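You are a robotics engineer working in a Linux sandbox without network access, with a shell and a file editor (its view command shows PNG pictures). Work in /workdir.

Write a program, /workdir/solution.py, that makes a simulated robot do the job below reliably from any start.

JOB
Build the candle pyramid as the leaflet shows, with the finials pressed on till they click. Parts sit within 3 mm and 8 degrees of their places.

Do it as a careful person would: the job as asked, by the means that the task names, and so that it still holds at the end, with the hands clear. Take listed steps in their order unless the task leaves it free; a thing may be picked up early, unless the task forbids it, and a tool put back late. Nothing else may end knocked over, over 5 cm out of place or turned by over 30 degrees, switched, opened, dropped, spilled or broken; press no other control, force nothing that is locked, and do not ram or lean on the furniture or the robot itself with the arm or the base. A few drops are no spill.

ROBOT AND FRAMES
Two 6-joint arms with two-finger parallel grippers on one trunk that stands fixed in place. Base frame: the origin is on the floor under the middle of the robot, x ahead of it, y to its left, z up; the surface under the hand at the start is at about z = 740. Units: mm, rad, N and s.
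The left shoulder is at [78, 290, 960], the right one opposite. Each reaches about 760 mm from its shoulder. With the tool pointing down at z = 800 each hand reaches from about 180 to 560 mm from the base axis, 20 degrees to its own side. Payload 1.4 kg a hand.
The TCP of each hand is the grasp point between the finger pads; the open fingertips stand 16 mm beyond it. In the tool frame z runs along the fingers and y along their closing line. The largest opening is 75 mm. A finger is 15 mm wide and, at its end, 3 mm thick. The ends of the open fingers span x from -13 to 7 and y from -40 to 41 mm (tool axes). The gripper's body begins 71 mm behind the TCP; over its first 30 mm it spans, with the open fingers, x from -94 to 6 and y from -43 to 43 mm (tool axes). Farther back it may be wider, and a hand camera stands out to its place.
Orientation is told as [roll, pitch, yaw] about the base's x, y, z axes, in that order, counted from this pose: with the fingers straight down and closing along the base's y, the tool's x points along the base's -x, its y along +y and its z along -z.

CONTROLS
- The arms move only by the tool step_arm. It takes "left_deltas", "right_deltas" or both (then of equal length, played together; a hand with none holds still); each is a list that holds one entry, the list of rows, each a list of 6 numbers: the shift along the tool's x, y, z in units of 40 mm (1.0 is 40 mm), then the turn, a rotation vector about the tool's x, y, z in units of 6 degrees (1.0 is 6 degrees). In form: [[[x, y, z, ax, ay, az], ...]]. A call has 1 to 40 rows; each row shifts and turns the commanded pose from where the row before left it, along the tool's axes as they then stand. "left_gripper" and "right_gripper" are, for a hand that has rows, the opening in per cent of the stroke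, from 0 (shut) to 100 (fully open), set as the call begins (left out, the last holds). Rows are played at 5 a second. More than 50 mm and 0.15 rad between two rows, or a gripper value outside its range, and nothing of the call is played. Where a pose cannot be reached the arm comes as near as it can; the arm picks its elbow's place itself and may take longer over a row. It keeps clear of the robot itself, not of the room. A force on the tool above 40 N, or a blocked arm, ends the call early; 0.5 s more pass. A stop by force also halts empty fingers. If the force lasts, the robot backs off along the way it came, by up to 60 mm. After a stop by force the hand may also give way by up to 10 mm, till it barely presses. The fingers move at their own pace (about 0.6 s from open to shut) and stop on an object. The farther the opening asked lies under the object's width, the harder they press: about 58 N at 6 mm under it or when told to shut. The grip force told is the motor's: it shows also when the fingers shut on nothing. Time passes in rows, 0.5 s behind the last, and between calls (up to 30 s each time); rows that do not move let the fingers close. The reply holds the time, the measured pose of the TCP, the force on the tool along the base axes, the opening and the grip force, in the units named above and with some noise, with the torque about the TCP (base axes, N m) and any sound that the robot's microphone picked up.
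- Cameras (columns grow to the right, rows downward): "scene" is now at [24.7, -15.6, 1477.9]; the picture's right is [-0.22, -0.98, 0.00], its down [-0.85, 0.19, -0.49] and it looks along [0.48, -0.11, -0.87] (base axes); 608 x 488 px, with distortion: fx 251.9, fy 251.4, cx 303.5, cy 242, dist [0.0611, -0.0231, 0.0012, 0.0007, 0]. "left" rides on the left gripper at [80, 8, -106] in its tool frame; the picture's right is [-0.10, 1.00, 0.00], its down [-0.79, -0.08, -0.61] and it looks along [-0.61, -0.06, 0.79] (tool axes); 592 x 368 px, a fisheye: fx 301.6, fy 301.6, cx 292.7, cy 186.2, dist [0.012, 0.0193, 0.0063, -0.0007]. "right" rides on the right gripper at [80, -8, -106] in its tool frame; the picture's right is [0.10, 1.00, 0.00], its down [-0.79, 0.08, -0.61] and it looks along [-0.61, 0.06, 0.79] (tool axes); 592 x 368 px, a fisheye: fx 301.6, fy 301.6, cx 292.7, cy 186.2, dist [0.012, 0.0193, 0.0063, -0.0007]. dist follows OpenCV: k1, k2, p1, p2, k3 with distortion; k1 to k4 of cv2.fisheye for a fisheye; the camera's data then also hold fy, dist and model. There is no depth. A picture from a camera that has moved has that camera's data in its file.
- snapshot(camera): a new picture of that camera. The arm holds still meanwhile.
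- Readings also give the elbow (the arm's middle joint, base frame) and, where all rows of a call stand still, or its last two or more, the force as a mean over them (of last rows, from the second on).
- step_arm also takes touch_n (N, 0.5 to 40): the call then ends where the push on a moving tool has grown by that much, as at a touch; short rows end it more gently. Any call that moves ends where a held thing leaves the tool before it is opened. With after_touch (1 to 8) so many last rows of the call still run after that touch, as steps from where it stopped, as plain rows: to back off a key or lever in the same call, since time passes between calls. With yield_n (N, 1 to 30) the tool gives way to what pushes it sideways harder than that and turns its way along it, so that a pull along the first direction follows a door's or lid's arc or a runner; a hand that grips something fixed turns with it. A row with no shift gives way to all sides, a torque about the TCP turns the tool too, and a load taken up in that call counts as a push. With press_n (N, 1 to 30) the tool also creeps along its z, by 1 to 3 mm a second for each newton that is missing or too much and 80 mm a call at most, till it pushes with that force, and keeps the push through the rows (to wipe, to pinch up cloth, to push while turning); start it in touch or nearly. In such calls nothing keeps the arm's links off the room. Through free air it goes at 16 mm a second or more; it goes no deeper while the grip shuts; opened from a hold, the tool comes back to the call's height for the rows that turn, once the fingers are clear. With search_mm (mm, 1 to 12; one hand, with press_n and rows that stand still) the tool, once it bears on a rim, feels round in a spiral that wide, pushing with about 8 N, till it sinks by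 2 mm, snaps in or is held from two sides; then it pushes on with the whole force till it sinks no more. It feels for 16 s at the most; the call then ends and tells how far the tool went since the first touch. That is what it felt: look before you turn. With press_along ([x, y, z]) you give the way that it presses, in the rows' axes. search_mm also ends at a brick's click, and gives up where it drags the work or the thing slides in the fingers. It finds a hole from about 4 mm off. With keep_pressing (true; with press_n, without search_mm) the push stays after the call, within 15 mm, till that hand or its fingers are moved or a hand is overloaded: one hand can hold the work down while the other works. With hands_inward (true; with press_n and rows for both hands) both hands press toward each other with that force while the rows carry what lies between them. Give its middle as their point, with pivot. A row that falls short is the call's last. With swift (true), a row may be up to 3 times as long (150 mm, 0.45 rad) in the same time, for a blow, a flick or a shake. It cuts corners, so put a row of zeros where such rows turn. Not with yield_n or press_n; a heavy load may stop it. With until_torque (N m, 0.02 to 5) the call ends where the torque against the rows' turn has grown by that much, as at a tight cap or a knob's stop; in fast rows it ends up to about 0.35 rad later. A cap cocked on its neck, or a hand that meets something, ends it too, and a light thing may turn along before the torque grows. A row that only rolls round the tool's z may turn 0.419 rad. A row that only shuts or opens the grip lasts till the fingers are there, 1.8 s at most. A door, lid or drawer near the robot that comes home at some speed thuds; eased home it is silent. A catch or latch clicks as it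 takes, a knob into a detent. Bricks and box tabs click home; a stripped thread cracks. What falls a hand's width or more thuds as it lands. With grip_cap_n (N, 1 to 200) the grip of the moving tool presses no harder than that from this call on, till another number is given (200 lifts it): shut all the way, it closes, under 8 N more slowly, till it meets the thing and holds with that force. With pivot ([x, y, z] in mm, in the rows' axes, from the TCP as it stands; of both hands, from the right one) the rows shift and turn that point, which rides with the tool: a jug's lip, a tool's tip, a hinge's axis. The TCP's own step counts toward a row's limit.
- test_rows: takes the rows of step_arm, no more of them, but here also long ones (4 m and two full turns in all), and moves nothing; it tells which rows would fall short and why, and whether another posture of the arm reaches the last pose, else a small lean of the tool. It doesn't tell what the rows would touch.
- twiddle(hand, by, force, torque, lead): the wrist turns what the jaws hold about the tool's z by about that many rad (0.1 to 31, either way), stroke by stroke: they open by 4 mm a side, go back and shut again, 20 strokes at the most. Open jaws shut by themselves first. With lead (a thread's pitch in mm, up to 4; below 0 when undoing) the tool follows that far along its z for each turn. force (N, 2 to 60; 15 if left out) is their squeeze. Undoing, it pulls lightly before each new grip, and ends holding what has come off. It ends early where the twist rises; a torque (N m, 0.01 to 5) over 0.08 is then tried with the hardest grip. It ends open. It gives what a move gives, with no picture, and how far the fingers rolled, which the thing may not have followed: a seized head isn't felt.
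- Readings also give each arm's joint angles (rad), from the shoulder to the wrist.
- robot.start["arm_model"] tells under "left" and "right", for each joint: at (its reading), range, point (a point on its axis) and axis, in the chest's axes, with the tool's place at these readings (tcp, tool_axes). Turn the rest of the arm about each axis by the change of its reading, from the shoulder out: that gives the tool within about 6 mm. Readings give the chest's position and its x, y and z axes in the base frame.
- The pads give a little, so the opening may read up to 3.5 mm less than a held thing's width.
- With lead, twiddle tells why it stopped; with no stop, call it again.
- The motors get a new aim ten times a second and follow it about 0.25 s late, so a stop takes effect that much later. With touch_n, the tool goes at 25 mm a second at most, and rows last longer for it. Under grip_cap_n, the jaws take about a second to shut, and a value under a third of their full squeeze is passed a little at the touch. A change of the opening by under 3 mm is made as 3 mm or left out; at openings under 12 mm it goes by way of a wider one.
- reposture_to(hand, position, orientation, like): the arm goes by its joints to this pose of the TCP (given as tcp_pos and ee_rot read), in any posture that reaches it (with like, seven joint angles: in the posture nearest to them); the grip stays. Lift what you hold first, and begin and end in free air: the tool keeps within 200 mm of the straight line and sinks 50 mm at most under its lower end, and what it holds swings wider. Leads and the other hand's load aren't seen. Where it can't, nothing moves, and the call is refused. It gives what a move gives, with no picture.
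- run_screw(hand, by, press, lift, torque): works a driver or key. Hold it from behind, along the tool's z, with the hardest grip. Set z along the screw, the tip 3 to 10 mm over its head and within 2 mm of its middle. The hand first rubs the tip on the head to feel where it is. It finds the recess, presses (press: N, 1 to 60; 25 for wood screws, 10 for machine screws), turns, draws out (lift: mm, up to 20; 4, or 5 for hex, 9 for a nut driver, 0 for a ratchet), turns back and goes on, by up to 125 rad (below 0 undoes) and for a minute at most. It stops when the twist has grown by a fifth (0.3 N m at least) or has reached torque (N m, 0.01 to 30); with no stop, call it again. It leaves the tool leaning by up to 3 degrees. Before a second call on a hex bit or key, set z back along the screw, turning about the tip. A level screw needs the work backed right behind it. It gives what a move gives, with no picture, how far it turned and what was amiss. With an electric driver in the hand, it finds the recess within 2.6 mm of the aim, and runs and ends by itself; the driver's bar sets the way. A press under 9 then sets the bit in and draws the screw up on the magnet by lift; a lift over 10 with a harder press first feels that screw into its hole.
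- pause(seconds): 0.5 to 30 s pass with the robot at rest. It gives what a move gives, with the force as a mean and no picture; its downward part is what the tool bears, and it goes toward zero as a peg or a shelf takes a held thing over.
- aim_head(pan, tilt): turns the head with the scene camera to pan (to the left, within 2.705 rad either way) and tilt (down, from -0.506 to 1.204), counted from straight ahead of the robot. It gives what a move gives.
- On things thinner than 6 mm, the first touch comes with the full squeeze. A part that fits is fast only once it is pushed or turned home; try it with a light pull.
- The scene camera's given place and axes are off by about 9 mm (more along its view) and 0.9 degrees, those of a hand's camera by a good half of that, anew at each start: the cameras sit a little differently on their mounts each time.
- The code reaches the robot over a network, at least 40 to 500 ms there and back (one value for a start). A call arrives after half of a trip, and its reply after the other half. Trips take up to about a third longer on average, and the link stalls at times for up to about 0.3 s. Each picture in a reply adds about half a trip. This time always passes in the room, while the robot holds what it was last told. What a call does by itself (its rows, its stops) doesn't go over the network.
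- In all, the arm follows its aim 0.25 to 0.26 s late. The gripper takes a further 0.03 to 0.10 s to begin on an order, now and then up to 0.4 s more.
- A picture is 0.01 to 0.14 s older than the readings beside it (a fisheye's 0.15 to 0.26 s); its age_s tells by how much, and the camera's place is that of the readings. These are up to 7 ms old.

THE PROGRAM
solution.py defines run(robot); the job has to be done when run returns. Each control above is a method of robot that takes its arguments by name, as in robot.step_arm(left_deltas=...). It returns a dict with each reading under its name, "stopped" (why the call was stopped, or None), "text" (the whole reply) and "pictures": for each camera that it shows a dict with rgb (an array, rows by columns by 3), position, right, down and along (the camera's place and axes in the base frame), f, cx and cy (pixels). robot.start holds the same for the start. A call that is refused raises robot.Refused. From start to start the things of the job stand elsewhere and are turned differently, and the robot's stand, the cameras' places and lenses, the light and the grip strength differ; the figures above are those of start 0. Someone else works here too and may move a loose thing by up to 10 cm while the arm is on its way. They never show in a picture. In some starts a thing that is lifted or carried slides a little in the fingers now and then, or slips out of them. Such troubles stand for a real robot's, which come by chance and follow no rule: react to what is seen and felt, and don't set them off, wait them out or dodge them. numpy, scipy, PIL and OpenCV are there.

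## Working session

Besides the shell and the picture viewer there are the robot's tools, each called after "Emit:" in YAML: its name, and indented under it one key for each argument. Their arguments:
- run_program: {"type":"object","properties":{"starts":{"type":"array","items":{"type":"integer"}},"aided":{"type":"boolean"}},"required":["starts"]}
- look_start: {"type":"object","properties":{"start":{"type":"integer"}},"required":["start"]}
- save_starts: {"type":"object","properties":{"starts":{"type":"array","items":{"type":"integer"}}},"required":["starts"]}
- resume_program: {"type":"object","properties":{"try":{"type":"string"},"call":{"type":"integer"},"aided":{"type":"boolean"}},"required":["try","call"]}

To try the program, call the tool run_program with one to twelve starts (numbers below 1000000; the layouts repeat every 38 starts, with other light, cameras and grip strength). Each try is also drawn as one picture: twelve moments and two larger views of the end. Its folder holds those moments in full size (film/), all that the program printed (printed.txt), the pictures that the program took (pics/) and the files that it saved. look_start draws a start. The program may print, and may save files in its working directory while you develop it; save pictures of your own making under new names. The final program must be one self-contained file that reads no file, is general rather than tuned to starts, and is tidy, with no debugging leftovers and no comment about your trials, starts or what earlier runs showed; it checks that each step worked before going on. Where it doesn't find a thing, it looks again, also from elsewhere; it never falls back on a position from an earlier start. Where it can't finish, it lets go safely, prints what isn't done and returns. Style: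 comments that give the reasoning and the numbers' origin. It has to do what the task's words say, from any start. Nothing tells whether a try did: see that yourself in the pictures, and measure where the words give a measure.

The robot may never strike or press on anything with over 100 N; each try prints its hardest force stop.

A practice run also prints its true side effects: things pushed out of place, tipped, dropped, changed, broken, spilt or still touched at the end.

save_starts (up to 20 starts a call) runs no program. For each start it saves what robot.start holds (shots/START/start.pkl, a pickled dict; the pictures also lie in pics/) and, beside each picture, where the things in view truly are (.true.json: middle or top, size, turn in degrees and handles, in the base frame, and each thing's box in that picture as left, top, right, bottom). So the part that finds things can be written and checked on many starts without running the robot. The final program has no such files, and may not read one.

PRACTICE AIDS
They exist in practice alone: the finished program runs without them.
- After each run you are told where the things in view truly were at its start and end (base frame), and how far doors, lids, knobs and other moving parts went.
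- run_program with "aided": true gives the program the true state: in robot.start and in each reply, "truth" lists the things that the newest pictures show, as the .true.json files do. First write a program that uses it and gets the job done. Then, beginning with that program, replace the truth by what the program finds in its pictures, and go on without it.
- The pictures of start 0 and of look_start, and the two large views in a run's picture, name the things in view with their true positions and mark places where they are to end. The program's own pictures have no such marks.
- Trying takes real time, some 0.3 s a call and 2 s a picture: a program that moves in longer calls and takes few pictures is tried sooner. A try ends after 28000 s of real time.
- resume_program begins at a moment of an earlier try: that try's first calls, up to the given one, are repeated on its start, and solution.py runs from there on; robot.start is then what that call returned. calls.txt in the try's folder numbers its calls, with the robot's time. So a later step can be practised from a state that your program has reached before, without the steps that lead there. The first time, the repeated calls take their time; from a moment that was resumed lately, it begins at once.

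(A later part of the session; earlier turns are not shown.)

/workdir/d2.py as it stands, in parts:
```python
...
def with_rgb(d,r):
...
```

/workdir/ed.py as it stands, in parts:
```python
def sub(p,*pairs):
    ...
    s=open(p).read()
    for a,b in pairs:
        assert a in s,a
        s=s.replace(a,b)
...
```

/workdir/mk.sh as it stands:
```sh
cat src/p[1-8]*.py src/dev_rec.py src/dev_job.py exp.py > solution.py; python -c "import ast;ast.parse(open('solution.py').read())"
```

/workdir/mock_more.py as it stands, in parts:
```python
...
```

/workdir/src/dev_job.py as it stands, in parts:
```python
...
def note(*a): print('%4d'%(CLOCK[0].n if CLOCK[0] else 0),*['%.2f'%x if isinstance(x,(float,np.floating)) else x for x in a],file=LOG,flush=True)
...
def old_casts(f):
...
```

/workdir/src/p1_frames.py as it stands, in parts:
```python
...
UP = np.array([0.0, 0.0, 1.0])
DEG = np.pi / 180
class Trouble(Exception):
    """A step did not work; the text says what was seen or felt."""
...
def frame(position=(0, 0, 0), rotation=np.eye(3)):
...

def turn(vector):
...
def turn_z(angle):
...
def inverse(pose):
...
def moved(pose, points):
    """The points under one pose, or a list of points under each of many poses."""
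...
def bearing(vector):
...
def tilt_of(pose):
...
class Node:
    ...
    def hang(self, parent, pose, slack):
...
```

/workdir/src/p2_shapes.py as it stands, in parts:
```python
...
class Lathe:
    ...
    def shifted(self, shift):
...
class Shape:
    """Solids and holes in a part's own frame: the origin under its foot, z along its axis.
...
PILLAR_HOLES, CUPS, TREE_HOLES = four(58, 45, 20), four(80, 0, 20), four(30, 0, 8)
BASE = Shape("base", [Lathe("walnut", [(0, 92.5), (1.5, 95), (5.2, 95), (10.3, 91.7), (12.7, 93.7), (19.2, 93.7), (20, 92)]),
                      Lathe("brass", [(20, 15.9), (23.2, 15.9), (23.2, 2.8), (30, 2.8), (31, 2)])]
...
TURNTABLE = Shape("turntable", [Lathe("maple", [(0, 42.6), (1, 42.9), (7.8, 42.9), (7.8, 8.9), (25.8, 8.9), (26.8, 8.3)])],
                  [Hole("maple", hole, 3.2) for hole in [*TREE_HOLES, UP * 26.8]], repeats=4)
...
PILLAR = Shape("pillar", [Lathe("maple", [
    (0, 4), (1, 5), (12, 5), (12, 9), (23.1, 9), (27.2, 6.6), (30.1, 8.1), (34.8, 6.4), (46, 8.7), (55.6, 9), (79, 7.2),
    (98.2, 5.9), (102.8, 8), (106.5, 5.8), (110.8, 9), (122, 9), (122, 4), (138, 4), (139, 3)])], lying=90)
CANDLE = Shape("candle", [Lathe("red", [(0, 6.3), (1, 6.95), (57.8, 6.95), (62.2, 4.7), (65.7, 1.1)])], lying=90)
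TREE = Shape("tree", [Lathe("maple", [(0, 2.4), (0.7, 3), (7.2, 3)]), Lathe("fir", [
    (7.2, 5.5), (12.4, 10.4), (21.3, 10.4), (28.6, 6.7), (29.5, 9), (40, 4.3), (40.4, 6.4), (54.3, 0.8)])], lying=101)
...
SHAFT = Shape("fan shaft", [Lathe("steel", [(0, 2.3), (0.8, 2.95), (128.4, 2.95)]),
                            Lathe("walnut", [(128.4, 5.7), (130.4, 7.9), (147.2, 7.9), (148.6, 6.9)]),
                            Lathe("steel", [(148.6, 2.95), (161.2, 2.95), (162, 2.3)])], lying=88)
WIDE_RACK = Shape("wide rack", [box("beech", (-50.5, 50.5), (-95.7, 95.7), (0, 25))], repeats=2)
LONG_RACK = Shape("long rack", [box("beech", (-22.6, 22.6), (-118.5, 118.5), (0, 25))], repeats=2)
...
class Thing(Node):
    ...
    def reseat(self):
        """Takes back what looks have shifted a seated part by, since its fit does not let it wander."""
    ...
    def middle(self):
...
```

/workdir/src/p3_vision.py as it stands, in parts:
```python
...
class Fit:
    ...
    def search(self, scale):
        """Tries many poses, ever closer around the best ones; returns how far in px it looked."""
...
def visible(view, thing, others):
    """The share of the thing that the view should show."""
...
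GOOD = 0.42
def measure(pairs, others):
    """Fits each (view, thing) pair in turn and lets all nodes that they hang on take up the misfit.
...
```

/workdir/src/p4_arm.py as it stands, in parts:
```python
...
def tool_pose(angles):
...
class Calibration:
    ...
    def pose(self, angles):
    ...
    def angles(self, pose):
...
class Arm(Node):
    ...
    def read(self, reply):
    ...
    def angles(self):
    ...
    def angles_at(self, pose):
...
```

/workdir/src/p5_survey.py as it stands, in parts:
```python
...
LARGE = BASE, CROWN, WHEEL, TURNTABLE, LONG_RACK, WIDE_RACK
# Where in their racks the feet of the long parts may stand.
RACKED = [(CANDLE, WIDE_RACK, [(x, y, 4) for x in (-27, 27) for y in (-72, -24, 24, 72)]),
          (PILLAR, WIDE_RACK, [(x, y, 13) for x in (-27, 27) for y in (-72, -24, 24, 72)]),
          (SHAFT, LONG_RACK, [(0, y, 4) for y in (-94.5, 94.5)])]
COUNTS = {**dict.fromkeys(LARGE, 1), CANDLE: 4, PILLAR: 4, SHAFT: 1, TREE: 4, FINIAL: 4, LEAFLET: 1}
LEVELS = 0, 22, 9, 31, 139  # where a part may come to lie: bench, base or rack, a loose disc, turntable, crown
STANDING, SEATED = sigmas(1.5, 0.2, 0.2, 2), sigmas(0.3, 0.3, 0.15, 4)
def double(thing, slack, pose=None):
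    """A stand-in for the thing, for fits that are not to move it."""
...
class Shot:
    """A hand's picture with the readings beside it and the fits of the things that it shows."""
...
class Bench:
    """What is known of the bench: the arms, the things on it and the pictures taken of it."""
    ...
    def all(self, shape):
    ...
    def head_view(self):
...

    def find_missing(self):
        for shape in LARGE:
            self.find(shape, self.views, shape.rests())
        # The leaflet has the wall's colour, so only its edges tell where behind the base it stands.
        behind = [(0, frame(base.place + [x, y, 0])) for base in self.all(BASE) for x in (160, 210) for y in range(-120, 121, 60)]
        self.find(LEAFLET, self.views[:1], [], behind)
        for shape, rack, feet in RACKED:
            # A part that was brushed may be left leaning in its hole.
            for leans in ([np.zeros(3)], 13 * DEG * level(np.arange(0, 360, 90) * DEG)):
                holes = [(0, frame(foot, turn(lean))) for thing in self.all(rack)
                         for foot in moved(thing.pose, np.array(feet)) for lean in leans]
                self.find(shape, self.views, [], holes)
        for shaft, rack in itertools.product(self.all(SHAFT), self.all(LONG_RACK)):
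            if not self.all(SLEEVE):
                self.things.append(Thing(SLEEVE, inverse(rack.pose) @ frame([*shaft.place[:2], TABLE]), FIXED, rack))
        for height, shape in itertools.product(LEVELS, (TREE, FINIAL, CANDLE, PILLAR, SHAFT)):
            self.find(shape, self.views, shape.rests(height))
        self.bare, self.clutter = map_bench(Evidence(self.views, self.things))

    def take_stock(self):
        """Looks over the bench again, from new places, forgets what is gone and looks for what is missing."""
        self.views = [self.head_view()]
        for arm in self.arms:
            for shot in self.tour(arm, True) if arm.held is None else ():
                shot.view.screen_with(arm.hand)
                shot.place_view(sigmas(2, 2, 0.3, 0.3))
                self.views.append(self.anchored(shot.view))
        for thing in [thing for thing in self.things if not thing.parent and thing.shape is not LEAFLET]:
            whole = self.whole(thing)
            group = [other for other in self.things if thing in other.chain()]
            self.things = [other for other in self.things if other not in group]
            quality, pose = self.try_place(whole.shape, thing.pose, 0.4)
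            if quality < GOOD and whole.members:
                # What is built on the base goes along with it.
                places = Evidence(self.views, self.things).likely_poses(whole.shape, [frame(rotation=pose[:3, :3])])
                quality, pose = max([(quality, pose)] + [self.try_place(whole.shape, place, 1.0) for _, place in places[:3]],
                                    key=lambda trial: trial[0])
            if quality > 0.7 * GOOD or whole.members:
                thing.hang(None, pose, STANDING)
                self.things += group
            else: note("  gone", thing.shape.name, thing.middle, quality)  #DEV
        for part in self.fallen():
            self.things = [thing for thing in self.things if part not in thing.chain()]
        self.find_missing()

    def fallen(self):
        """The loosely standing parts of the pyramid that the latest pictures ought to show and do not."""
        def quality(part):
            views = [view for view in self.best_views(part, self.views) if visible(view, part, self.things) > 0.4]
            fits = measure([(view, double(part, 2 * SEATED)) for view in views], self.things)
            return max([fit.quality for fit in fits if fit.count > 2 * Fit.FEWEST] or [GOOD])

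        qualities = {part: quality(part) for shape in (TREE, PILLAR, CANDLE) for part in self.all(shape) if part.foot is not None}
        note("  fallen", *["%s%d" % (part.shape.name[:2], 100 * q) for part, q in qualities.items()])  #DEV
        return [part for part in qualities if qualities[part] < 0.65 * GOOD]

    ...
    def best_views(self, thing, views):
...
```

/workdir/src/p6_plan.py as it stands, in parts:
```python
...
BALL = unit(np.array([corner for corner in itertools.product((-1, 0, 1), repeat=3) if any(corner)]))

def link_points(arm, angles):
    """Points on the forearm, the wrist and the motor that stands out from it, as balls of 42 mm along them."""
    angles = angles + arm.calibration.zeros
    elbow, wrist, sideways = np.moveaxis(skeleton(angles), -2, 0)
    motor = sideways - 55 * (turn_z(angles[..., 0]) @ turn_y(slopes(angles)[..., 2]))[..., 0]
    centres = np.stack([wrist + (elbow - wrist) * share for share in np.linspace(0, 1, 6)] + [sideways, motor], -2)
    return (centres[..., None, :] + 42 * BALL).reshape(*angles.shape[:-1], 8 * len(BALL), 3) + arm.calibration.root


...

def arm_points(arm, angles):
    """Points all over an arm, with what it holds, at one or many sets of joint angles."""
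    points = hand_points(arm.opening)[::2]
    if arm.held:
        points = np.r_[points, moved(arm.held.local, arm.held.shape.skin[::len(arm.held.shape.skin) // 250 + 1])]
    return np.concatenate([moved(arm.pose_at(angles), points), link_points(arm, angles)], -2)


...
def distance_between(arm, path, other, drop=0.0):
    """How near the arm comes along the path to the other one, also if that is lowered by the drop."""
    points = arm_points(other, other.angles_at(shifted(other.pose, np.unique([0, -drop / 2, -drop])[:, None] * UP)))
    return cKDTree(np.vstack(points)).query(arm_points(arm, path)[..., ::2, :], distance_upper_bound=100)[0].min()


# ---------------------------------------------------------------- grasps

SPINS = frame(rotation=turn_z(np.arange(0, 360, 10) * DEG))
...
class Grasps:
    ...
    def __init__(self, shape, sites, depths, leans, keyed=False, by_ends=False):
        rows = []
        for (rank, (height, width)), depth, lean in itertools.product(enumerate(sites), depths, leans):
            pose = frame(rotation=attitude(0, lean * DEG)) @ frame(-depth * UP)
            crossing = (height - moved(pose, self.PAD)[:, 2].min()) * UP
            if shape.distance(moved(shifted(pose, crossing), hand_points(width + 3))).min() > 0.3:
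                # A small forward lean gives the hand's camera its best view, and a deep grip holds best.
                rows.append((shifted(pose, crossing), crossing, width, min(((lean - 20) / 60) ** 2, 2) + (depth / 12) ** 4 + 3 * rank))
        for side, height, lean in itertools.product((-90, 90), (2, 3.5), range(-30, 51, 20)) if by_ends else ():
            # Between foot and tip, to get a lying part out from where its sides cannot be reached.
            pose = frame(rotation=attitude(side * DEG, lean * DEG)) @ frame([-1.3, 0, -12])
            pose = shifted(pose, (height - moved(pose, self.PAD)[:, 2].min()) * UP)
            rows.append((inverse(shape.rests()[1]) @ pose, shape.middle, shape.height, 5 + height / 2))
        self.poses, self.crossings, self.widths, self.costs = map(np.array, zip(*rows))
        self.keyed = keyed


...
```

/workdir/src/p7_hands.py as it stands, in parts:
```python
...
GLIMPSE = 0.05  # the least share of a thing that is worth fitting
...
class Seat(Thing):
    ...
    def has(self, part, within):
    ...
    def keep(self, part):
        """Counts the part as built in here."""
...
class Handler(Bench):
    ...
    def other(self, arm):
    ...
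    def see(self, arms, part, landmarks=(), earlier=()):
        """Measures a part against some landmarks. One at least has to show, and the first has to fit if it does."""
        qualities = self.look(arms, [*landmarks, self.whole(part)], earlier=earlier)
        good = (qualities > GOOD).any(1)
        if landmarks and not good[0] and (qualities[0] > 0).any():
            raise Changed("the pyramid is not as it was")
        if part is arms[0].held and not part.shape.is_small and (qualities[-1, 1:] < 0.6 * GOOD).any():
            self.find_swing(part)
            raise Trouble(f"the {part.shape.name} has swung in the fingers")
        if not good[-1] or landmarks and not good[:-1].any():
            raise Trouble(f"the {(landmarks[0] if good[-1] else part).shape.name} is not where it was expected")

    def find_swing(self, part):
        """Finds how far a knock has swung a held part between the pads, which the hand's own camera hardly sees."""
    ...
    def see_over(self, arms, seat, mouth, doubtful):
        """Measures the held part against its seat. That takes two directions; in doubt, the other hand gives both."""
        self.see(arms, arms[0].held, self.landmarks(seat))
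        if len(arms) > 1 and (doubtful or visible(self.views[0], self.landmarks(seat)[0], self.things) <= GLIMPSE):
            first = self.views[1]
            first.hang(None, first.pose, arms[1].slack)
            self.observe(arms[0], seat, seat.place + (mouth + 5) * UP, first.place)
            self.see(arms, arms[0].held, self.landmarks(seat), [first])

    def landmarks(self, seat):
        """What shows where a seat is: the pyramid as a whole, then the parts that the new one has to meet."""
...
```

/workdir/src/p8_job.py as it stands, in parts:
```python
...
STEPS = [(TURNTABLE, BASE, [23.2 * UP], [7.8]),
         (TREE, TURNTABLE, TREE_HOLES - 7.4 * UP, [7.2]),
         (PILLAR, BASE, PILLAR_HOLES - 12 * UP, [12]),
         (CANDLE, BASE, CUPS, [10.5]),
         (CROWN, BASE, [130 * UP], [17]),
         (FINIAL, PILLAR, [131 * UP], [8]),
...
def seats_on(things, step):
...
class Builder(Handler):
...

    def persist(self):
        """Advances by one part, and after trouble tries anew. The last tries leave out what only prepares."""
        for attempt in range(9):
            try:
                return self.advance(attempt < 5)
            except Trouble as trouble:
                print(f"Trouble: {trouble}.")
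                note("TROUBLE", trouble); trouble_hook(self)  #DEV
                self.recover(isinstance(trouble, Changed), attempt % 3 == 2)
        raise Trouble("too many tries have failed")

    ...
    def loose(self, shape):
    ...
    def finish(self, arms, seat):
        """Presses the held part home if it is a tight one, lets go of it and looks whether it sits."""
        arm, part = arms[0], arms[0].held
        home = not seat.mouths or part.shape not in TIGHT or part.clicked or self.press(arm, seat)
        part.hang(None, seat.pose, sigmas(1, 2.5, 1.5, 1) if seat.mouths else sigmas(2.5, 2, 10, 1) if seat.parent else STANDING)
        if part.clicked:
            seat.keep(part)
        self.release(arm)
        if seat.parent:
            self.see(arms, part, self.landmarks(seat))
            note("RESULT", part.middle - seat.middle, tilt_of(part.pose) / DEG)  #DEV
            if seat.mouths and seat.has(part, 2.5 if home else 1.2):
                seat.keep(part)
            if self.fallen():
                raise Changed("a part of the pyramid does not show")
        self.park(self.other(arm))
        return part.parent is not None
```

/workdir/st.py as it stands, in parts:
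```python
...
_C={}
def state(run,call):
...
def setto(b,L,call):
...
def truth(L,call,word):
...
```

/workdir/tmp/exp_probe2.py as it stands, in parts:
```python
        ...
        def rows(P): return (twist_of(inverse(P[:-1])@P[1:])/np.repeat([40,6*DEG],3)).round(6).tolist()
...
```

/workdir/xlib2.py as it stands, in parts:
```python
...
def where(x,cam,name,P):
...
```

View /workdir/tmp/a.png

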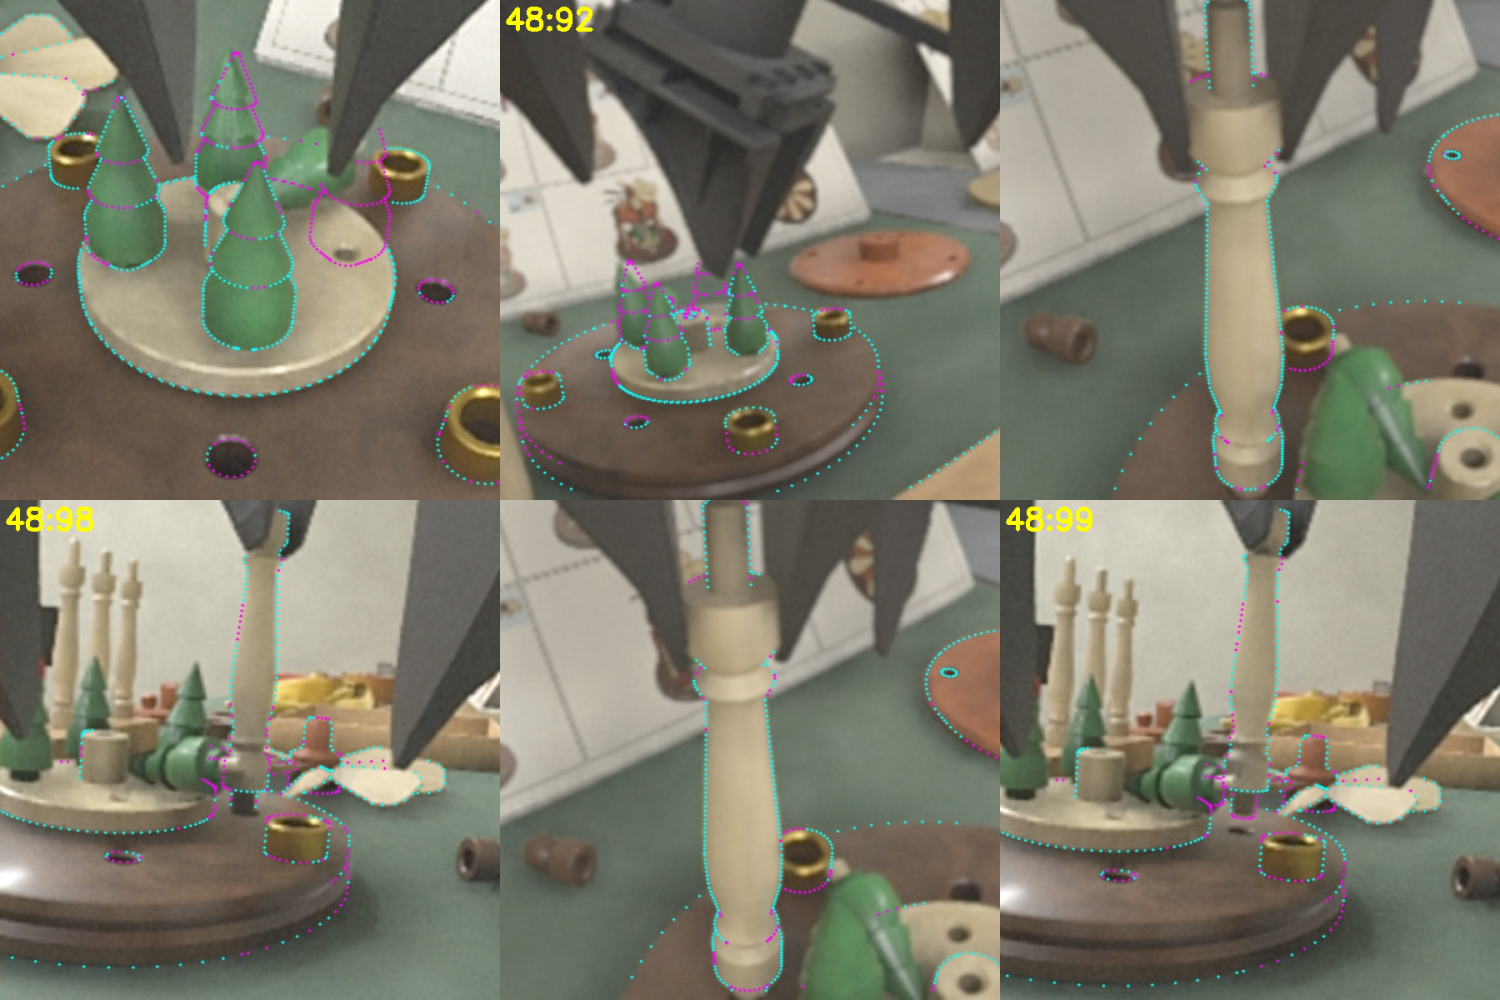

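```bash
cd /workdir && cat > tmp/q5.py <<'E'
import re,glob,collections,numpy as np,sys
Q=collections.defaultdict(list)
for f in sorted(glob.glob('/workdir/runs/03[5-9]_*/log.txt')+glob.glob('/workdir/runs/04[0-2]_*/log.txt')):
    L=open(f).read().split('\n')
    for p,l in zip(L,L[1:]):
        if ' fallen' in l:
            for k,q in re.findall(r'(tr|pi|ca)(\d+)',l):
                if q!='42': Q['finish' if 'RESULT' in p else 'stock',k].append((int(q),f.split('/')[-2].replace('_start','/')+':'+l.split()[0]))
for k in sorted(Q): print(k,len(Q[k]),np.percentile([q for q,_ in Q[k]],[1,2,5,25,50]),sorted(Q[k])[:9])
E
python tmp/q5.py; cat src/p1*.py | sed -n 95,167p; cat src/p9*.py; cat exp.py; cat src/dev_job.py
```

```text
('finish', 'ca') 415 [75. 78. 82. 90. 92.] [(66, '036/10:813'), (68, '036/15:857'), (72, '036/15:959'), (74, '038/23:1098'), (75, '036/19:687'), (75, '041/33:995'), (76, '036/20:1223'), (76, '036/20:830'), (78, '036/9:815')]
('finish', 'pi') 995 [52.94 55.88 60.7  74.   80.  ] [(43, '038/27:450'), (44, '038/27:507'), (47, '036/19:687'), (47, '036/2:1036'), (48, '036/2:1036'), (49, '036/6:976'), (50, '037/9:1113'), (51, '036/17:475'), (52, '036/20:830')]
('finish', 'tr') 1418 [41.   44.34 49.   65.   74.  ] [(0, '036/19:398'), (31, '036/2:874'), (32, '038/27:307'), (34, '036/8:784'), (34, '037/9:1154'), (36, '038/27:1255'), (36, '038/27:450'), (36, '041/63:629'), (37, '038/32:361')]
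('stock', 'ca') 115 [84.14 86.12 91.7  95.   96.  ] [(14, '036/9:1209'), (84, '036/17:781'), (85, '036/17:799'), (89, '036/19:1022'), (91, '036/10:1114'), (91, '036/9:1256'), (92, '036/8:1058'), (92, '041/44:819'), (93, '036/17:781')]
('stock', 'pi') 119 [36.62 44.36 61.9  79.5  82.  ] [(29, '036/9:1256'), (35, '036/9:1209'), (44, '036/9:1256'), (45, '036/9:1256'), (47, '036/9:1209'), (61, '036/9:1256'), (62, '036/15:1191'), (69, '038/24:1088'), (70, '036/12:1064')]
('stock', 'tr') 197 [59.76 61.92 65.8  76.   81.  ] [(50, '036/9:1256'), (54, '036/17:781'), (60, '038/34:1280'), (61, '036/12:1064'), (62, '038/34:1020'), (64, '036/8:1058'), (64, '036/8:928'), (64, '038/24:1088'), (65, '036/8:1058')]

def shifted(pose, shift):
    return frame(pose[..., :3, 3] + shift, pose[..., :3, :3])


def adjoint(pose):
    """Takes a small twist from a pose's own axes to those that the pose is given in."""
    rotation = pose[:3, :3]
    return np.block([[rotation, np.cross(pose[:3, 3], rotation.T).T], [np.zeros((3, 3)), rotation]])


def unit(vectors):
    return vectors / (np.linalg.norm(vectors, axis=-1, keepdims=True) + 1e-12)


def level(angle):
    """The level direction (or directions) of that bearing."""
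    return np.stack([np.cos(angle), np.sin(angle), 0 * angle], -1)


def bearing(vector):
    return np.arctan2(vector[..., 1], vector[..., 0])


def wrapped(angle, period=2 * np.pi):
    return (angle + period / 2) % period - period / 2


def tilt_of(pose):
    return np.arccos(np.clip(pose[2, 2], -1, 1))


def attitude(heading, lean):
    """Tool axes with a level closing line and the fingers leaning toward the heading."""
    return turn_z(heading) @ turn_y(-lean) @ np.diag([-1.0, 1.0, -1.0])


def sigmas(across, up, tilt, spin):
    """One sigma of a pose: level and upright shift in mm, tilt and spin in degrees."""
    return np.array([across, across, up, tilt * DEG, tilt * DEG, spin * DEG])


FIXED = np.zeros(6)


class Node:
    """A pose within its parent's, with the slack (one sigma, parent's axes) that a look may take up."""

    def __init__(self, local, slack, parent=None):
        self.local, self.slack, self.parent = local, np.array(slack, float), parent

    @property
    def pose(self):
        return self.local if self.parent is None else self.parent.pose @ self.local

    @property
    def place(self):
        return self.pose[:3, 3].copy()

    def chain(self):
        return [self] + (self.parent.chain() if self.parent else [])

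    def hang(self, parent, pose, slack):
        self.parent, self.slack = parent, np.array(slack, float)
        self.local = pose if parent is None else inverse(parent.pose) @ pose

    def adjust(self, step):
        self.local = frame(self.local[:3, 3] + step[:3], turn(step[3:]) @ self.local[:3, :3])

    def slack_frame(self):
        return frame(self.place, self.parent.pose[:3, :3] if self.parent else np.eye(3))


def run(robot):
    builder = Builder(robot)
    try:
        builder.build()
        print("The pyramid is built.")
    except (Trouble, robot.Refused) as trouble:
        print(f"Giving up: {trouble}.")
        for _ in range(3):
            with contextlib.suppress(Trouble, robot.Refused):
                builder.back_off(True)
        for shape, *_ in STEPS:
            missing = COUNTS[shape] - sum(part.foot is not None for part in builder.all(shape))
            if missing:
                print(f"Not done: {missing} x {shape.name}.")
TROUBLES=[0]
def trouble_hook(b):
    TROUBLES[0]+=1
    if os.path.exists('/workdir/tmp/stop_on_trouble') or TROUBLES[0]>13 or CLOCK[0].time>5000: traceback.print_exc(file=LOG); raise RuntimeError('stop')
def run(robot):
    b=begin(robot,Builder)
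    try: b.build(); note('DONE')
    except Exception: traceback.print_exc(file=LOG,chain=False); LOG.flush()
import io, os
LOG=open('log.txt','w'); CLOCK=[None]; SEEN=[0]
def note(*a): print('%4d'%(CLOCK[0].n if CLOCK[0] else 0),*['%.2f'%x if isinstance(x,(float,np.floating)) else x for x in a],file=LOG,flush=True)
def sounds(t): return [l[:90] for l in dict.fromkeys(t.split("\n")) if any(w in l.lower() for w in('sound','click','thud','slid','slip','heard'))]
def seen(b,views,fits,subjects):
    SEEN[0]+=1; ims=[]
    for v in views:
        F=[f for (w,t),f in fits.items() if w is v]; c=v.project(subjects[-1].place*.6+subjects[-1].middle*.4); R=110 if subjects[-1].shape.radius<30 else 170
        im=cv2.resize((np.clip((v.rgb/255.)**.75*1.15,0,1)*255).astype(np.uint8),None,fx=3,fy=3,interpolation=cv2.INTER_CUBIC)
        for f in F:
            W=getattr(f,'weights',None)
            if W is None or len(W)!=len(f.pixels): W=np.zeros(len(f.pixels))
            for p,w in zip(f.pixels,W): cv2.circle(im,tuple(int(x) for x in((p+.5)*3-.5)*16),22,(0,255,255) if w>.4 else (255,0,255),-1,cv2.LINE_AA,4)
        c=np.clip(c,R,v.size-R).astype(int); im=im[3*(c[1]-R):3*(c[1]+R),3*(c[0]-R):3*(c[0]+R)][::-1,::-1,::-1]
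        ims.append(cv2.resize(im,(600,600),interpolation=cv2.INTER_AREA))
    cv2.imwrite('look%03d.jpg'%SEEN[0],np.hstack(ims))
    note('  look',SEEN[0],' | '.join(' '.join('%s%d'%(t.shape.name[:2],f.quality*100) for (w,t),f in fits.items() if w is v) for v in views),
         'arm',twist_of(inverse(views[0].parent.pose_at(views[0].parent.angles))@views[0].parent.local)[:3].round(1))
class Pick(pickle.Pickler):
    def persistent_id(s,o):
        if isinstance(o,Recorder): return ('robot',)
        if isinstance(o,Shape): return ('shape',ALL_SHAPES.index(o))
        if isinstance(o,type) and globals().get(o.__name__) is o and o.__module__==Shape.__module__: return ('class',o.__name__)
class Unpick(pickle.Unpickler):
    def persistent_load(s,p): return CLOCK[0] if p[0]=='robot' else ALL_SHAPES[p[1]] if p[0]=='shape' else globals()[p[1]]
ALL_SHAPES=[BASE,TURNTABLE,CROWN,WHEEL,PILLAR,CANDLE,TREE,FINIAL,SHAFT,WIDE_RACK,LONG_RACK,LEAFLET,SLEEVE,*FINGERS,PALM,WRIST,CUP,BAR]
def checkpoint(b,label=''):
    v,b.views=b.views,[]
    with open('state%d.pkl'%CLOCK[0].n,'wb') as f: Pick(f).dump(b)
    b.views=v; note('CHECKPOINT',label,'t=%.0f'%CLOCK[0].time,'cpu=%.0f'%time.process_time(),'mem=%d'%(__import__('resource').getrusage(0).ru_maxrss/1024))
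    if os.path.exists('/workdir/tmp/stop_at') and label==open('/workdir/tmp/stop_at').read().strip(): raise RuntimeError('stop at')
def begin(robot,cls):
    CLOCK[0]=r=Recorder(robot)
    if robot.start['time_s']>1:
        f=open('/workdir/tmp/resume.txt').read().strip(); r.n=int(f.split('state')[-1][:-4]); b=Unpick(open(f,'rb')).load(); b.__class__=cls
        if not hasattr(b,'casts'): b.casts=old_casts(f)
        for a in b.arms:
            if not hasattr(a,'calls_since_pin'): a.calls_since_pin=np.inf; a.readings=robot.start[a.name+'_joint angles']
        return b
    return cls(r)
def old_casts(f):
    import glob
    return {c:bench_tint(cv2.imread(sorted(glob.glob(os.path.dirname(f)+'/pics/*_%s.*g'%c))[0])[...,::-1]) for c in('left','right','scene')}
```

```bash
cd /workdir && cat > tmp/x1.py <<'E'
exec(open('/workdir/st.py').read())
b,L=state('043_start48',490)
for c in (486,487,488,489,490,491):
    setto(b,L,c); l,r=b.arms
    P,Q=arm_points(l,l.angles),arm_points(r,r.angles); d,i=cKDTree(P).query(Q); k=d.argmin()
    print(c,L[c][0],[k_ for k_ in L[c][1]],d.min().round(),P[i[k]].round(),Q[k].round(),k,len(Q),i[k],len(P),l.angles.round(2),r.angles.round(2))
print(L[489][2]['left_elbow'],L[489][2]['right_elbow'],L[489][2]['right_tcp_pos'],L[489][2]['left_tcp_pos'])
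print(l.calibration.zeros/DEG,r.calibration.zeros/DEG,l.calibration.root,r.calibration.root)
E
python tmp/x1.py; grep -h "meet the other" runs/03[5-9]*/log.txt runs/04*/log.txt | wc -l;  grep "meet the other" runs/03[5-9]*/log.txt runs/04*/log.txt | cut -c1-140
```

```text
486 step_arm ['left_deltas'] 55.0 [438. -31. 838.] [459. -81. 840.] 148 696 60 696 [-0.72  0.58  2.14 -0.59 -0.11 -0.13] [ 0.21  0.51  2.13 -0.41 -0.74 -0.59]
487 step_arm ['left_deltas'] 55.0 [438. -31. 838.] [459. -81. 840.] 148 696 60 696 [-0.72  0.58  2.14 -0.59 -0.11 -0.13] [ 0.21  0.51  2.13 -0.41 -0.74 -0.59]
488 step_arm ['left_deltas'] 55.0 [438. -31. 838.] [459. -81. 840.] 148 696 60 696 [-0.72  0.58  2.14 -0.59 -0.11 -0.13] [ 0.21  0.51  2.13 -0.41 -0.74 -0.59]
489 snapshot ['camera'] 55.0 [438. -31. 838.] [459. -81. 840.] 148 696 60 696 [-0.72  0.58  2.14 -0.59 -0.11 -0.13] [ 0.21  0.51  2.13 -0.41 -0.74 -0.59]
490 snapshot ['camera'] 55.0 [438. -31. 838.] [459. -81. 840.] 148 696 60 696 [-0.72  0.58  2.14 -0.59 -0.11 -0.13] [ 0.21  0.51  2.13 -0.41 -0.74 -0.59]
491 step_arm ['left_deltas'] 57.0 [437. -30. 832.] [459. -81. 840.] 148 696 60 696 [-0.72  0.59  2.14 -0.59 -0.11 -0.13] [ 0.21  0.51  2.13 -0.41 -0.74 -0.59]
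3
runs/041_start46/log.txt: 699  HEARD None None row 8: the arm would meet the other arm; short by 6.0 mm and 0.017 rad)
runs/043_start48/log.txt: 489  HEARD None None row 23: the arm would meet the other arm; short by 4.0 mm and 0.035 rad)
runs/043_start48/log.txt: 490  HEARD None None row 3: the arm would meet the other arm; short by 20.0 mm and 0.052 rad)Traceback (most recent call last):
  File "/workdir/tmp/x1.py", line 7, in <module>
    print(L[489][2]['left_elbow'],L[489][2]['right_elbow'],L[489][2]['right_tcp_pos'],L[489][2]['left_tcp_pos'])
          ~~~~~~~~~^^^^^^^^^^^^^^
KeyError: 'left_elbow'
```

```bash
cd /workdir && cat > tmp/x1.py <<'E'
exec(open('/workdir/st.py').read())
for run,cs,o in (('043_start48',(486,489,490,492),131),('041_start46',(697,699),0)):
  b,L=state(run,cs[0])
  for c in cs:
    setto(b,L,c-o); l,r=b.arms
    P,Q=arm_points(l,l.angles),arm_points(r,r.angles); d,i=cKDTree(P).query(Q); k=d.argmin()
    print(c,L[c-o][0],d.min().round(),moved(inverse(l.pose),P[i[k]]).round(),moved(inverse(r.pose),Q[k]).round(),l.angles.round(2),r.angles.round(2))
    R=L[c-o][2]; print('    ',[R.get(k) for k in('left_elbow','right_elbow','left_tcp_pos','right_tcp_pos')])
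  print(l.calibration.zeros/DEG,r.calibration.zeros/DEG,l.calibration.root,r.calibration.root)
E
python tmp/x1.py
```

```text
486 snapshot 63.0 [ 100.   21. -131.] [-26.  38.  -8.] [-0.7   0.9   1.22  1.18 -0.41 -2.05] [ 0.12  0.12  2.46  0.09 -0.82 -0.95]
     [None, None, None, None]
489 step_arm 50.0 [-124.  190. -271.] [ -94.   80. -154.] [-0.7   0.9   1.21  1.18 -0.41 -2.05] [1.16 0.07 1.84 1.17 0.67 1.16]
     [[234.0, 154.8, 1125.0], [75.1, -265.0, 1222.9], [424.1, 34.1, 807.5], [238.5, -65.2, 967.7]]
490 step_arm 44.0 [-102.  145. -266.] [ -78.   80. -137.] [-0.7   0.9   1.21  1.18 -0.41 -2.05] [1.09 0.07 1.84 1.17 0.65 1.12]
     [[234.0, 154.8, 1125.0], [77.0, -266.9, 1222.9], [424.1, 34.1, 807.5], [251.4, -77.3, 967.3]]
492 step_arm 357.0 [ 100.   21. -131.] [  7.  60. -47.] [-0.7   0.85  1.13  1.3  -0.41 -2.05] [-0.7   0.1   1.65  1.2   0.    0.  ]
     [[228.2, 160.0, 1133.0], [97.0, -329.8, 1223.1], [426.4, 32.7, 847.6], [290.6, -492.2, 992.9]]
[-0.08 -0.33  0.03  1.84 -0.58  3.86] [-0.07  0.08 -0.54  2.27 -1.47 -1.58] [ 59.68 300.55 958.89] [  61.81 -300.26  957.36]
697 step_arm 62.0 [-131. -216. -291.] [ -84.   76. -165.] [-0.28  0.99  1.24  0.21  0.93  0.76] [0.92 0.55 1.57 0.55 0.68 0.71]
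     [[292.1, 234.9, 1103.9], [155.0, -174.3, 1185.0], [582.9, 35.0, 830.3], [407.5, 26.4, 897.0]]
699 step_arm 61.0 [-131. -214. -295.] [ -84.   76. -165.] [-0.28  1.01  1.24  0.22  0.91  0.77] [0.92 0.55 1.57 0.55 0.68 0.71]
     [[293.7, 234.2, 1101.0], [155.0, -174.3, 1185.0], [579.4, 36.2, 817.9], [407.5, 26.5, 897.0]]
[ 0.43 -0.32 -0.11  2.94 -2.08  1.22] [ 1.28 -0.5   3.06 -9.25 -0.69  1.56] [ 73.35 302.52 958.54] [  47.54 -303.96  970.51]
```

```bash
cd /workdir && cp -r src tmp/src_bak7 && cat ed.py && cat > tmp/e61.py <<'E'
import sys; sys.path.insert(0,'/workdir')
from ed import *
sub('p6',
('''                # A small forward lean gives the hand's camera its best view, and a deep grip holds best.
                rows.append((shifted(pose, crossing), crossing, width, min(((lean - 20) / 60) ** 2, 2) + (depth / 12) ** 4 + 3 * rank))
''','''                # A small forward lean gives the hand's camera its best view. At -37 degrees it sees
                # the part end on, and cannot tell how far off it is. A deep grip holds best.
                cost = min(((lean - 20) / 60) ** 2, 2) + 12 * np.exp(-((lean + 37) / 14) ** 2) + (depth / 12) ** 4
                rows.append((shifted(pose, crossing), crossing, width, cost + 3 * rank))
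'''),
('''def link_points(arm, angles):
    """Points on the forearm, the wrist and the motor that stands out from it, as balls of 42 mm along them."""''',
'''def link_points(arm, angles, radius=42):
    """Points on the forearm, the wrist and the motor that stands out from it, as balls along them."""'''),
('+ 42 * BALL)','+ radius * BALL)'),
('def arm_points(arm, angles):','def arm_points(arm, angles, radius=42):'),
('points), link_points(arm, angles)], -2)','points), link_points(arm, angles, radius)], -2)'),
('''    """How near the arm comes along the path to the other one, also if that is lowered by the drop."""
    points = arm_points(other, other.angles_at(shifted(other.pose, np.unique([0, -drop / 2, -drop])[:, None] * UP)))
    return cKDTree(np.vstack(points)).query(arm_points(arm, path)[..., ::2, :], distance_upper_bound=100)[0].min()
''','''    """How near the arm comes along the path to the other one, also if that is lowered by the drop.

    The links count as thicker here, since the robot stops well before they would meet.
    """
    points = arm_points(other, other.angles_at(shifted(other.pose, np.unique([0, -drop / 2, -drop])[:, None] * UP)), 52)
    return cKDTree(np.vstack(points)).query(arm_points(arm, path, 52)[..., ::2, :], distance_upper_bound=100)[0].min()
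'''))
sub('p5',
('''# Where in their racks the feet of the long parts may stand.
RACKED = [(CANDLE, WIDE_RACK, [(x, y, 4) for x in (-27, 27) for y in (-72, -24, 24, 72)]),
          (PILLAR, WIDE_RACK, [(x, y, 13) for x in (-27, 27) for y in (-72, -24, 24, 72)]),
          (SHAFT, LONG_RACK, [(0, y, 4) for y in (-94.5, 94.5)])]
''','''# The holes in which parts may stand: the part, what has the holes, and where in that the part's foot is.
SOCKETS = [(CANDLE, WIDE_RACK, [(x, y, 4) for x in (-27, 27) for y in (-72, -24, 24, 72)]),
           (PILLAR, WIDE_RACK, [(x, y, 13) for x in (-27, 27) for y in (-72, -24, 24, 72)]),
           (SHAFT, LONG_RACK, [(0, y, 4) for y in (-94.5, 94.5)]),
           (TREE, TURNTABLE, TREE_FEET), (PILLAR, BASE, PILLAR_FEET), (CANDLE, BASE, CUPS)]
'''),
('''        for shape, rack, feet in RACKED:''','''        for shape, carrier, feet in SOCKETS:'''),
('for thing in self.all(rack)\n','for thing in self.all(carrier)\n'),
('''        for part in self.fallen():
            self.things =''','''        self.find_spin()
        for part in self.fallen(GOOD):
            self.things ='''),
('''    def fallen(self):
        """The loosely standing parts of the pyramid that the latest pictures ought to show and do not."""
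''','''    def find_spin(self):
        """Finds in the latest pictures how the turntable stands on its pin, since a touch sets it spinning."""
        for turntable in [thing for thing in self.all(TURNTABLE) if thing.foot is not None]:
            whole = self.whole(turntable)
            views = self.best_views(whole, self.views)[:3]
            for view in views:
                view.hang(None, view.pose, view.slack)
            trials = [double(whole, SEATED, whole.pose @ frame(rotation=turn_z(spin * DEG))) for spin in range(0, 360, 12)]
            # Outline that is in the wrong place counts against a spin. A change has to gain about one hole's worth.
            merits = [sum((fit.quality - 0.3) * fit.count for fit in measure([(view, trial) for view in views], self.things))
                      + 6 * (trial is trials[0]) for trial in trials]
            note("  spin", (bearing(trials[np.argmax(merits)].pose[:3, 0]) - bearing(turntable.pose[:3, 0])) / DEG, np.int32(np.sort(merits)[::-1][:4] - merits[0]))  #DEV
            turntable.hang(turntable.parent, trials[np.argmax(merits)].pose, SEATED)
            turntable.reseat()

    def fallen(self, least):
        """The loosely standing parts of the pyramid that the latest pictures ought to show and do not, with that quality."""
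'''),
('qualities[part] < 0.65 * GOOD]','qualities[part] < least]'))
sub('p2',('''BASE = Shape("base"''','''PILLAR_FEET, TREE_FEET = PILLAR_HOLES - 12 * UP, TREE_HOLES - 7.4 * UP
BASE = Shape("base"'''))
sub('p8',('TREE_HOLES - 7.4 * UP','TREE_FEET'),('PILLAR_HOLES - 12 * UP','PILLAR_FEET'),
('''            if self.fallen():''','''            if self.fallen(0.65 * GOOD):'''),
('''    def persist(self):''','''    def find_missing(self):
        """A tree or a pillar that is found upright in its hole needs no pressing, so it counts as set."""
        known = list(self.things)
        super().find_missing()
        for seat in seats_on(self.things, STEPS[1]) + seats_on(self.things, STEPS[2]):
            for part in self.loose(seat.shape):
                if part not in known and seat.has(part, 2):
                    seat.keep(part)

    def persist(self):'''))
sub('p7',
('''            raise Trouble(f"the {(landmarks[0] if good[-1] else part).shape.name} is not where it was expected")
''','''            raise Trouble(f"the {(landmarks[0] if good[-1] else part).shape.name} is not where it was expected")
        return qualities
'''),
('''        self.see(arms, arms[0].held, self.landmarks(seat))
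        if len(arms) > 1 and (doubtful or visible(self.views[0], self.landmarks(seat)[0], self.things) <= GLIMPSE):
''','''        qualities = self.see(arms, arms[0].held, self.landmarks(seat))
        if doubtful and seat.shape is TREE:
            self.find_spin()
        blind = visible(self.views[0], self.landmarks(seat)[0], self.things) <= GLIMPSE
        if len(arms) > 1 and (doubtful or blind or not qualities[-1, 1] > GOOD):
'''))
E
python tmp/e61.py && bash mk.sh && cat > tmp/x2.py <<'E'
exec(open('/workdir/st.py').read())
import time
def stock(run,first,last,o):
    """replays take_stock from recorded snapshots"""
    b,L=state(run,first); d=_C[run][0]
    if not hasattr(b,'casts'): b.casts=old_casts(d+'/x')
    snaps=[i for i in range(first-o,last-o+1) if L[i][0]=='snapshot']
    def head():
        i=next(i for i in snaps if L[i][1]['camera']=='scene'); b.picture=lambda cam: dict(with_rgb(d,L[i][2])['pictures'][cam],bench=b.casts[cam]); return Bench.head_view(b)
    def tour(arm,varied):
        out=[]
        for i in snaps:
            if L[i][1]['camera']==arm.name:
                setto(b,L,i); h=moved(tool_pose(arm.motors+arm.calibration.zeros+1e-3*np.eye(7,6)),np.array([[-25,0,-100]]))[:,0,2]; arm.sense=np.where(h[:6]>h[6]-1e-9,1,-1)
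                out.append(Shot(arm,dict(with_rgb(d,L[i][2])['pictures'][arm.name],bench=b.casts[arm.name])))
        return out
    b.head_view=head; b.tour=tour; t=time.time(); b.take_stock()
    print(time.time()-t,[(t.middle.round(),round(tilt_of(t.pose)/DEG),t.foot is not None) for t in b.all(TREE)]); print('  true',truth(L,snaps[0],'tree'))
LOG=sys.stdout
stock('043_start48',364,407,131); stock('043_start48',710,751,131); stock('043_start48',824,868,131)
E
python tmp/x2.py
```

```text
def sub(p,*pairs):
    p='/workdir/src/'+[f for f in __import__('os').listdir('/workdir/src') if f.startswith(p)][0] if '/' not in p else p
    s=open(p).read()
    for a,b in pairs:
        assert a in s,a
        s=s.replace(a,b)
    open(p,'w').write(s)
def swap(p,start,end,new):
    p='/workdir/src/'+[f for f in __import__('os').listdir('/workdir/src') if f.startswith(p)][0]
    s=open(p).read(); a=s.index(start); b=s.index(end,a) if end else len(s)
    open(p,'w').write(s[:a]+new+s[b:])
   0   gone tree [443.67 -48.3  770.99] 0.11
   0   spin 29.74 [188 188 184 184]
   0   fallen tr71 tr89 tr38
   0   find tree 0.45/0.00@[443, -1, 792] 0.09/0.00@[400, 2, 792] 0.00/0.00@[418, 40, 792]
   0   find tree 0.72/0.00@[459, 24, 792] 0.60/0.00@[457, 25, 793] 0.58/0.00@[417, 45, 786]
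   0   find tree 0.56/0.11@[506, 2, 777] 0.12/0.10@[532, -52, 749]
   0   find tree 0.54/0.24@[502, -9, 783]
   0   find tree 0.49/0.13@[507, -3, 771]
   0   find tree 0.70/0.54@[444, 5, 789] 0.48/0.23@[500, -13, 789]
20.817847967147827 [(array([457.,  22., 792.]), 0, True), (array([418.,  40., 792.]), 0, True), (array([506.,   2., 777.]), 21, False), (array([444.,   5., 789.]), 52, False)]
  true [([421.0, 36.0, 791.0], 0), ([448.0, 1.0, 789.0], 54), ([462.0, 21.0, 792.0], 8), ([507.0, -10.0, 787.0], 11)]
   0   gone tree [443.3    5.54 780.39] 0.29
   0   spin -0.16 [ 0 -4 -6 -6]
   0   fallen tr78 tr85 tr90
   0   find tree 0.07/0.00@[402, -6, 792] 0.00/0.00@[406, 36, 792]
   0   find tree 0.55/0.00@[443, -10, 792] 0.49/0.00@[442, -15, 786]
   0   find tree 0.71/0.53@[443, -10, 798]
   0   find tree 0.17/0.14@[444, -124, 888] 0.12/0.10@[359, -115, 888]
22.90384793281555 [(array([448.,  32., 792.]), 0, True), (array([444., -11., 792.]), 0, True), (array([406.,  36., 792.]), 0, True)]
  true [([450.0, -14.0, 791.0], 0), ([454.0, 9.0, 788.0], 64), ([455.0, 28.0, 792.0], 0), ([413.0, 32.0, 791.0], 0)]
   0   gone tree [443.3    5.54 780.39] 0.29
   0   spin -270.78 [147 147 146 144]
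   0   fallen tr90 tr81 tr89
   0   find tree 0.40/0.00@[458, 7, 792] 0.00/0.00@[401, -6, 792]
   0   find tree 0.58/0.00@[399, -10, 785] 0.56/0.00@[450, 36, 791]
   0   find tree 0.80/0.38@[458, 14, 772]
   0   find tree 0.52/0.27@[463, 9, 776]
   0   find tree 0.82/0.57@[456, 13, 780]
18.105871200561523 [(array([406.,  36., 792.]), 0, True), (array([449.,  31., 792.]), 0, True), (array([402.,  -6., 792.]), 0, True), (array([456.,  13., 780.]), 101, False)]
  true [([408.0, -10.0, 791.0], 0), ([462.0, 9.0, 781.0], 100), ([457.0, 30.0, 792.0], 6), ([413.0, 32.0, 791.0], 0)]
```

```bash
cd /workdir && cat > tmp/e62.py <<'E'
import sys; sys.path.insert(0,'/workdir')
from ed import *
sub('p5',('''            # A part that was brushed may be left leaning in its hole.
''','''            carriers = [thing for thing in self.all(carrier) if thing.parent or carrier is not TURNTABLE]
            # A part that was brushed may be left leaning in its hole.
'''),('''                holes = [(0, frame(foot, turn(lean))) for thing in self.all(carrier)
''','''                holes = [(0, frame(foot, turn(lean))) for thing in carriers
'''))
E
python tmp/e62.py && bash mk.sh && cat > tmp/q6.py <<'E'
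import re,glob,collections
R=collections.defaultdict(list)
for f in sorted(glob.glob('/workdir/runs/03[5-9]_*/log.txt')+glob.glob('/workdir/runs/0[4-9]?_*/log.txt')):
    t=open(f).read(); m=re.search(r'(\d+)_start(\d+)',f)
    R[int(m[2])%38].append('%s%s%d'%(m[1][1:],'+' if ' DONE' in t else '-',t.count('TROUBLE ')))
print('; '.join('%d: %s'%(k,' '.join(R[k])) for k in range(38)))
E
python tmp/q6.py; cat mall.sh; ls tmp/survey_* | tr '\n' ' '; nproc
```

```text
0: ; 1: 35+0 41+1; 2: 36+1; 3: 35-8; 4: 36+2; 5: 35+3; 6: 36-8 41+6; 7: 35+5; 8: 36-8 41-8; 9: 36-8 37+0; 10: 36-8 41-8 43-13; 11: 41+1; 12: 36+4; 13: 35+1; 14: 36+5; 15: 36+2; 16: 35+2; 17: 36-8 41+0; 18: 35+4; 19: 36-8 41+4; 20: 36+4; 21: 38+1; 22: ; 23: 38+0; 24: 38-8 39-0 41-8 42+1; 25: 35-8 41+1; 26: 38+2; 27: 38+1 40+0; 28: 35-4; 29: 38+0; 30: 38-8 41+0; 31: 35-8; 32: 38+0; 33: 38-8 41+2; 34: 38+7; 35: 38+0; 36: 38+1; 37: 41-8
# mall.sh N...
cd /workdir; printf '%s\n' "$@" | xargs -P2 -I{} sh -c 'python mock2.py {} >/dev/null 2>&1'
for n in "$@"; do echo -n "== $n: "; grep "base move" tmp/m$n/log.txt | tail -1 | awk '{$1="";print}' | tr -d '\n'; grep -E "^ *[0-9]+ .*(FETCH|TROUBLE|DONE|CLEAR|station)|^[A-Za-z]*Error" tmp/m$n/log.txt | sed -E 's/^ *[0-9]+ +//; s/FETCH (..)[a-z ]*for \[[^]]*\] cost ([0-9inf]*).*/\1\2/; s/deliver station.*/S/; s/ +/ /g' | tr '\n' ' '; grep CHECKP tmp/m$n/log.txt | tail -1 | grep -o "cpu=.*"; done
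tmp/survey_0.pkl tmp/survey_1.pkl tmp/survey_11.pkl tmp/survey_13.pkl tmp/survey_16.pkl tmp/survey_18.pkl tmp/survey_2.pkl tmp/survey_22.pkl tmp/survey_25.pkl tmp/survey_28.pkl tmp/survey_3.pkl tmp/survey_31.pkl tmp/survey_35.pkl tmp/survey_5.pkl tmp/survey_7.pkl 2
```

```bash
cd /workdir && time bash mall.sh 3 28 22 31
```

```text
== 3: tu1 TypeError: <lambda>() takes 1 positional argument but 2 were given cpu=2 mem=112
== 28:  base move base [-10. -17.32 0. ] 42.00 1.87 4.28tu1 TypeError: <lambda>() takes 1 positional argument but 2 were given cpu=2 mem=113
== 22: tu2 TypeError: <lambda>() takes 1 positional argument but 2 were given cpu=2 mem=112
== 31:  base move base [0. 0. 0.] -42.00 3.98 4.42tu2 TypeError: <lambda>() takes 1 positional argument but 2 were given cpu=2 mem=113
real	2m22.624s
user	3m24.018s
sys	0m2.374s
```

```bash
cd /workdir && grep -n "fallen\|def see\|\.see\b\|see=" mock*.py | cut -c1-200
```

```text
mock2.py:45:Arm.push=push; Bench.fallen=lambda s:[]; Bench.take_stock=lambda s:None
```

```bash
cd /workdir && sed -i 's/Bench.fallen=lambda s:\[\]/Bench.fallen=lambda s,q:[]; Bench.find_spin=lambda s:None/' mock2.py && time bash mall.sh 3 31
```

```text
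== 3:  base move long rack [25. 0. 0.] 0.00 9.94 4.42tu1 tr1 tr2 tr2 tr20 pi1 pi1 pi1 pi1 ca3 ca2 ca2 ca2 cr1 fi8 fi20 S fi4 fi21 S fi5 fi22 S fi4 fa1 va1 DONE cpu=99 mem=325
== 31:  base move base [0. 0. 0.] -42.00 3.98 4.42tu2 tr3 tr2 tr2 tr2 pi2 pi1 pi2 pi2 ca11 ca5 ca2 ca2 cr2 fi4 fi5 fi7 fi12 fa2 va5 DONE cpu=121 mem=298
real	2m1.930s
user	3m38.823s
sys	0m1.443s
```

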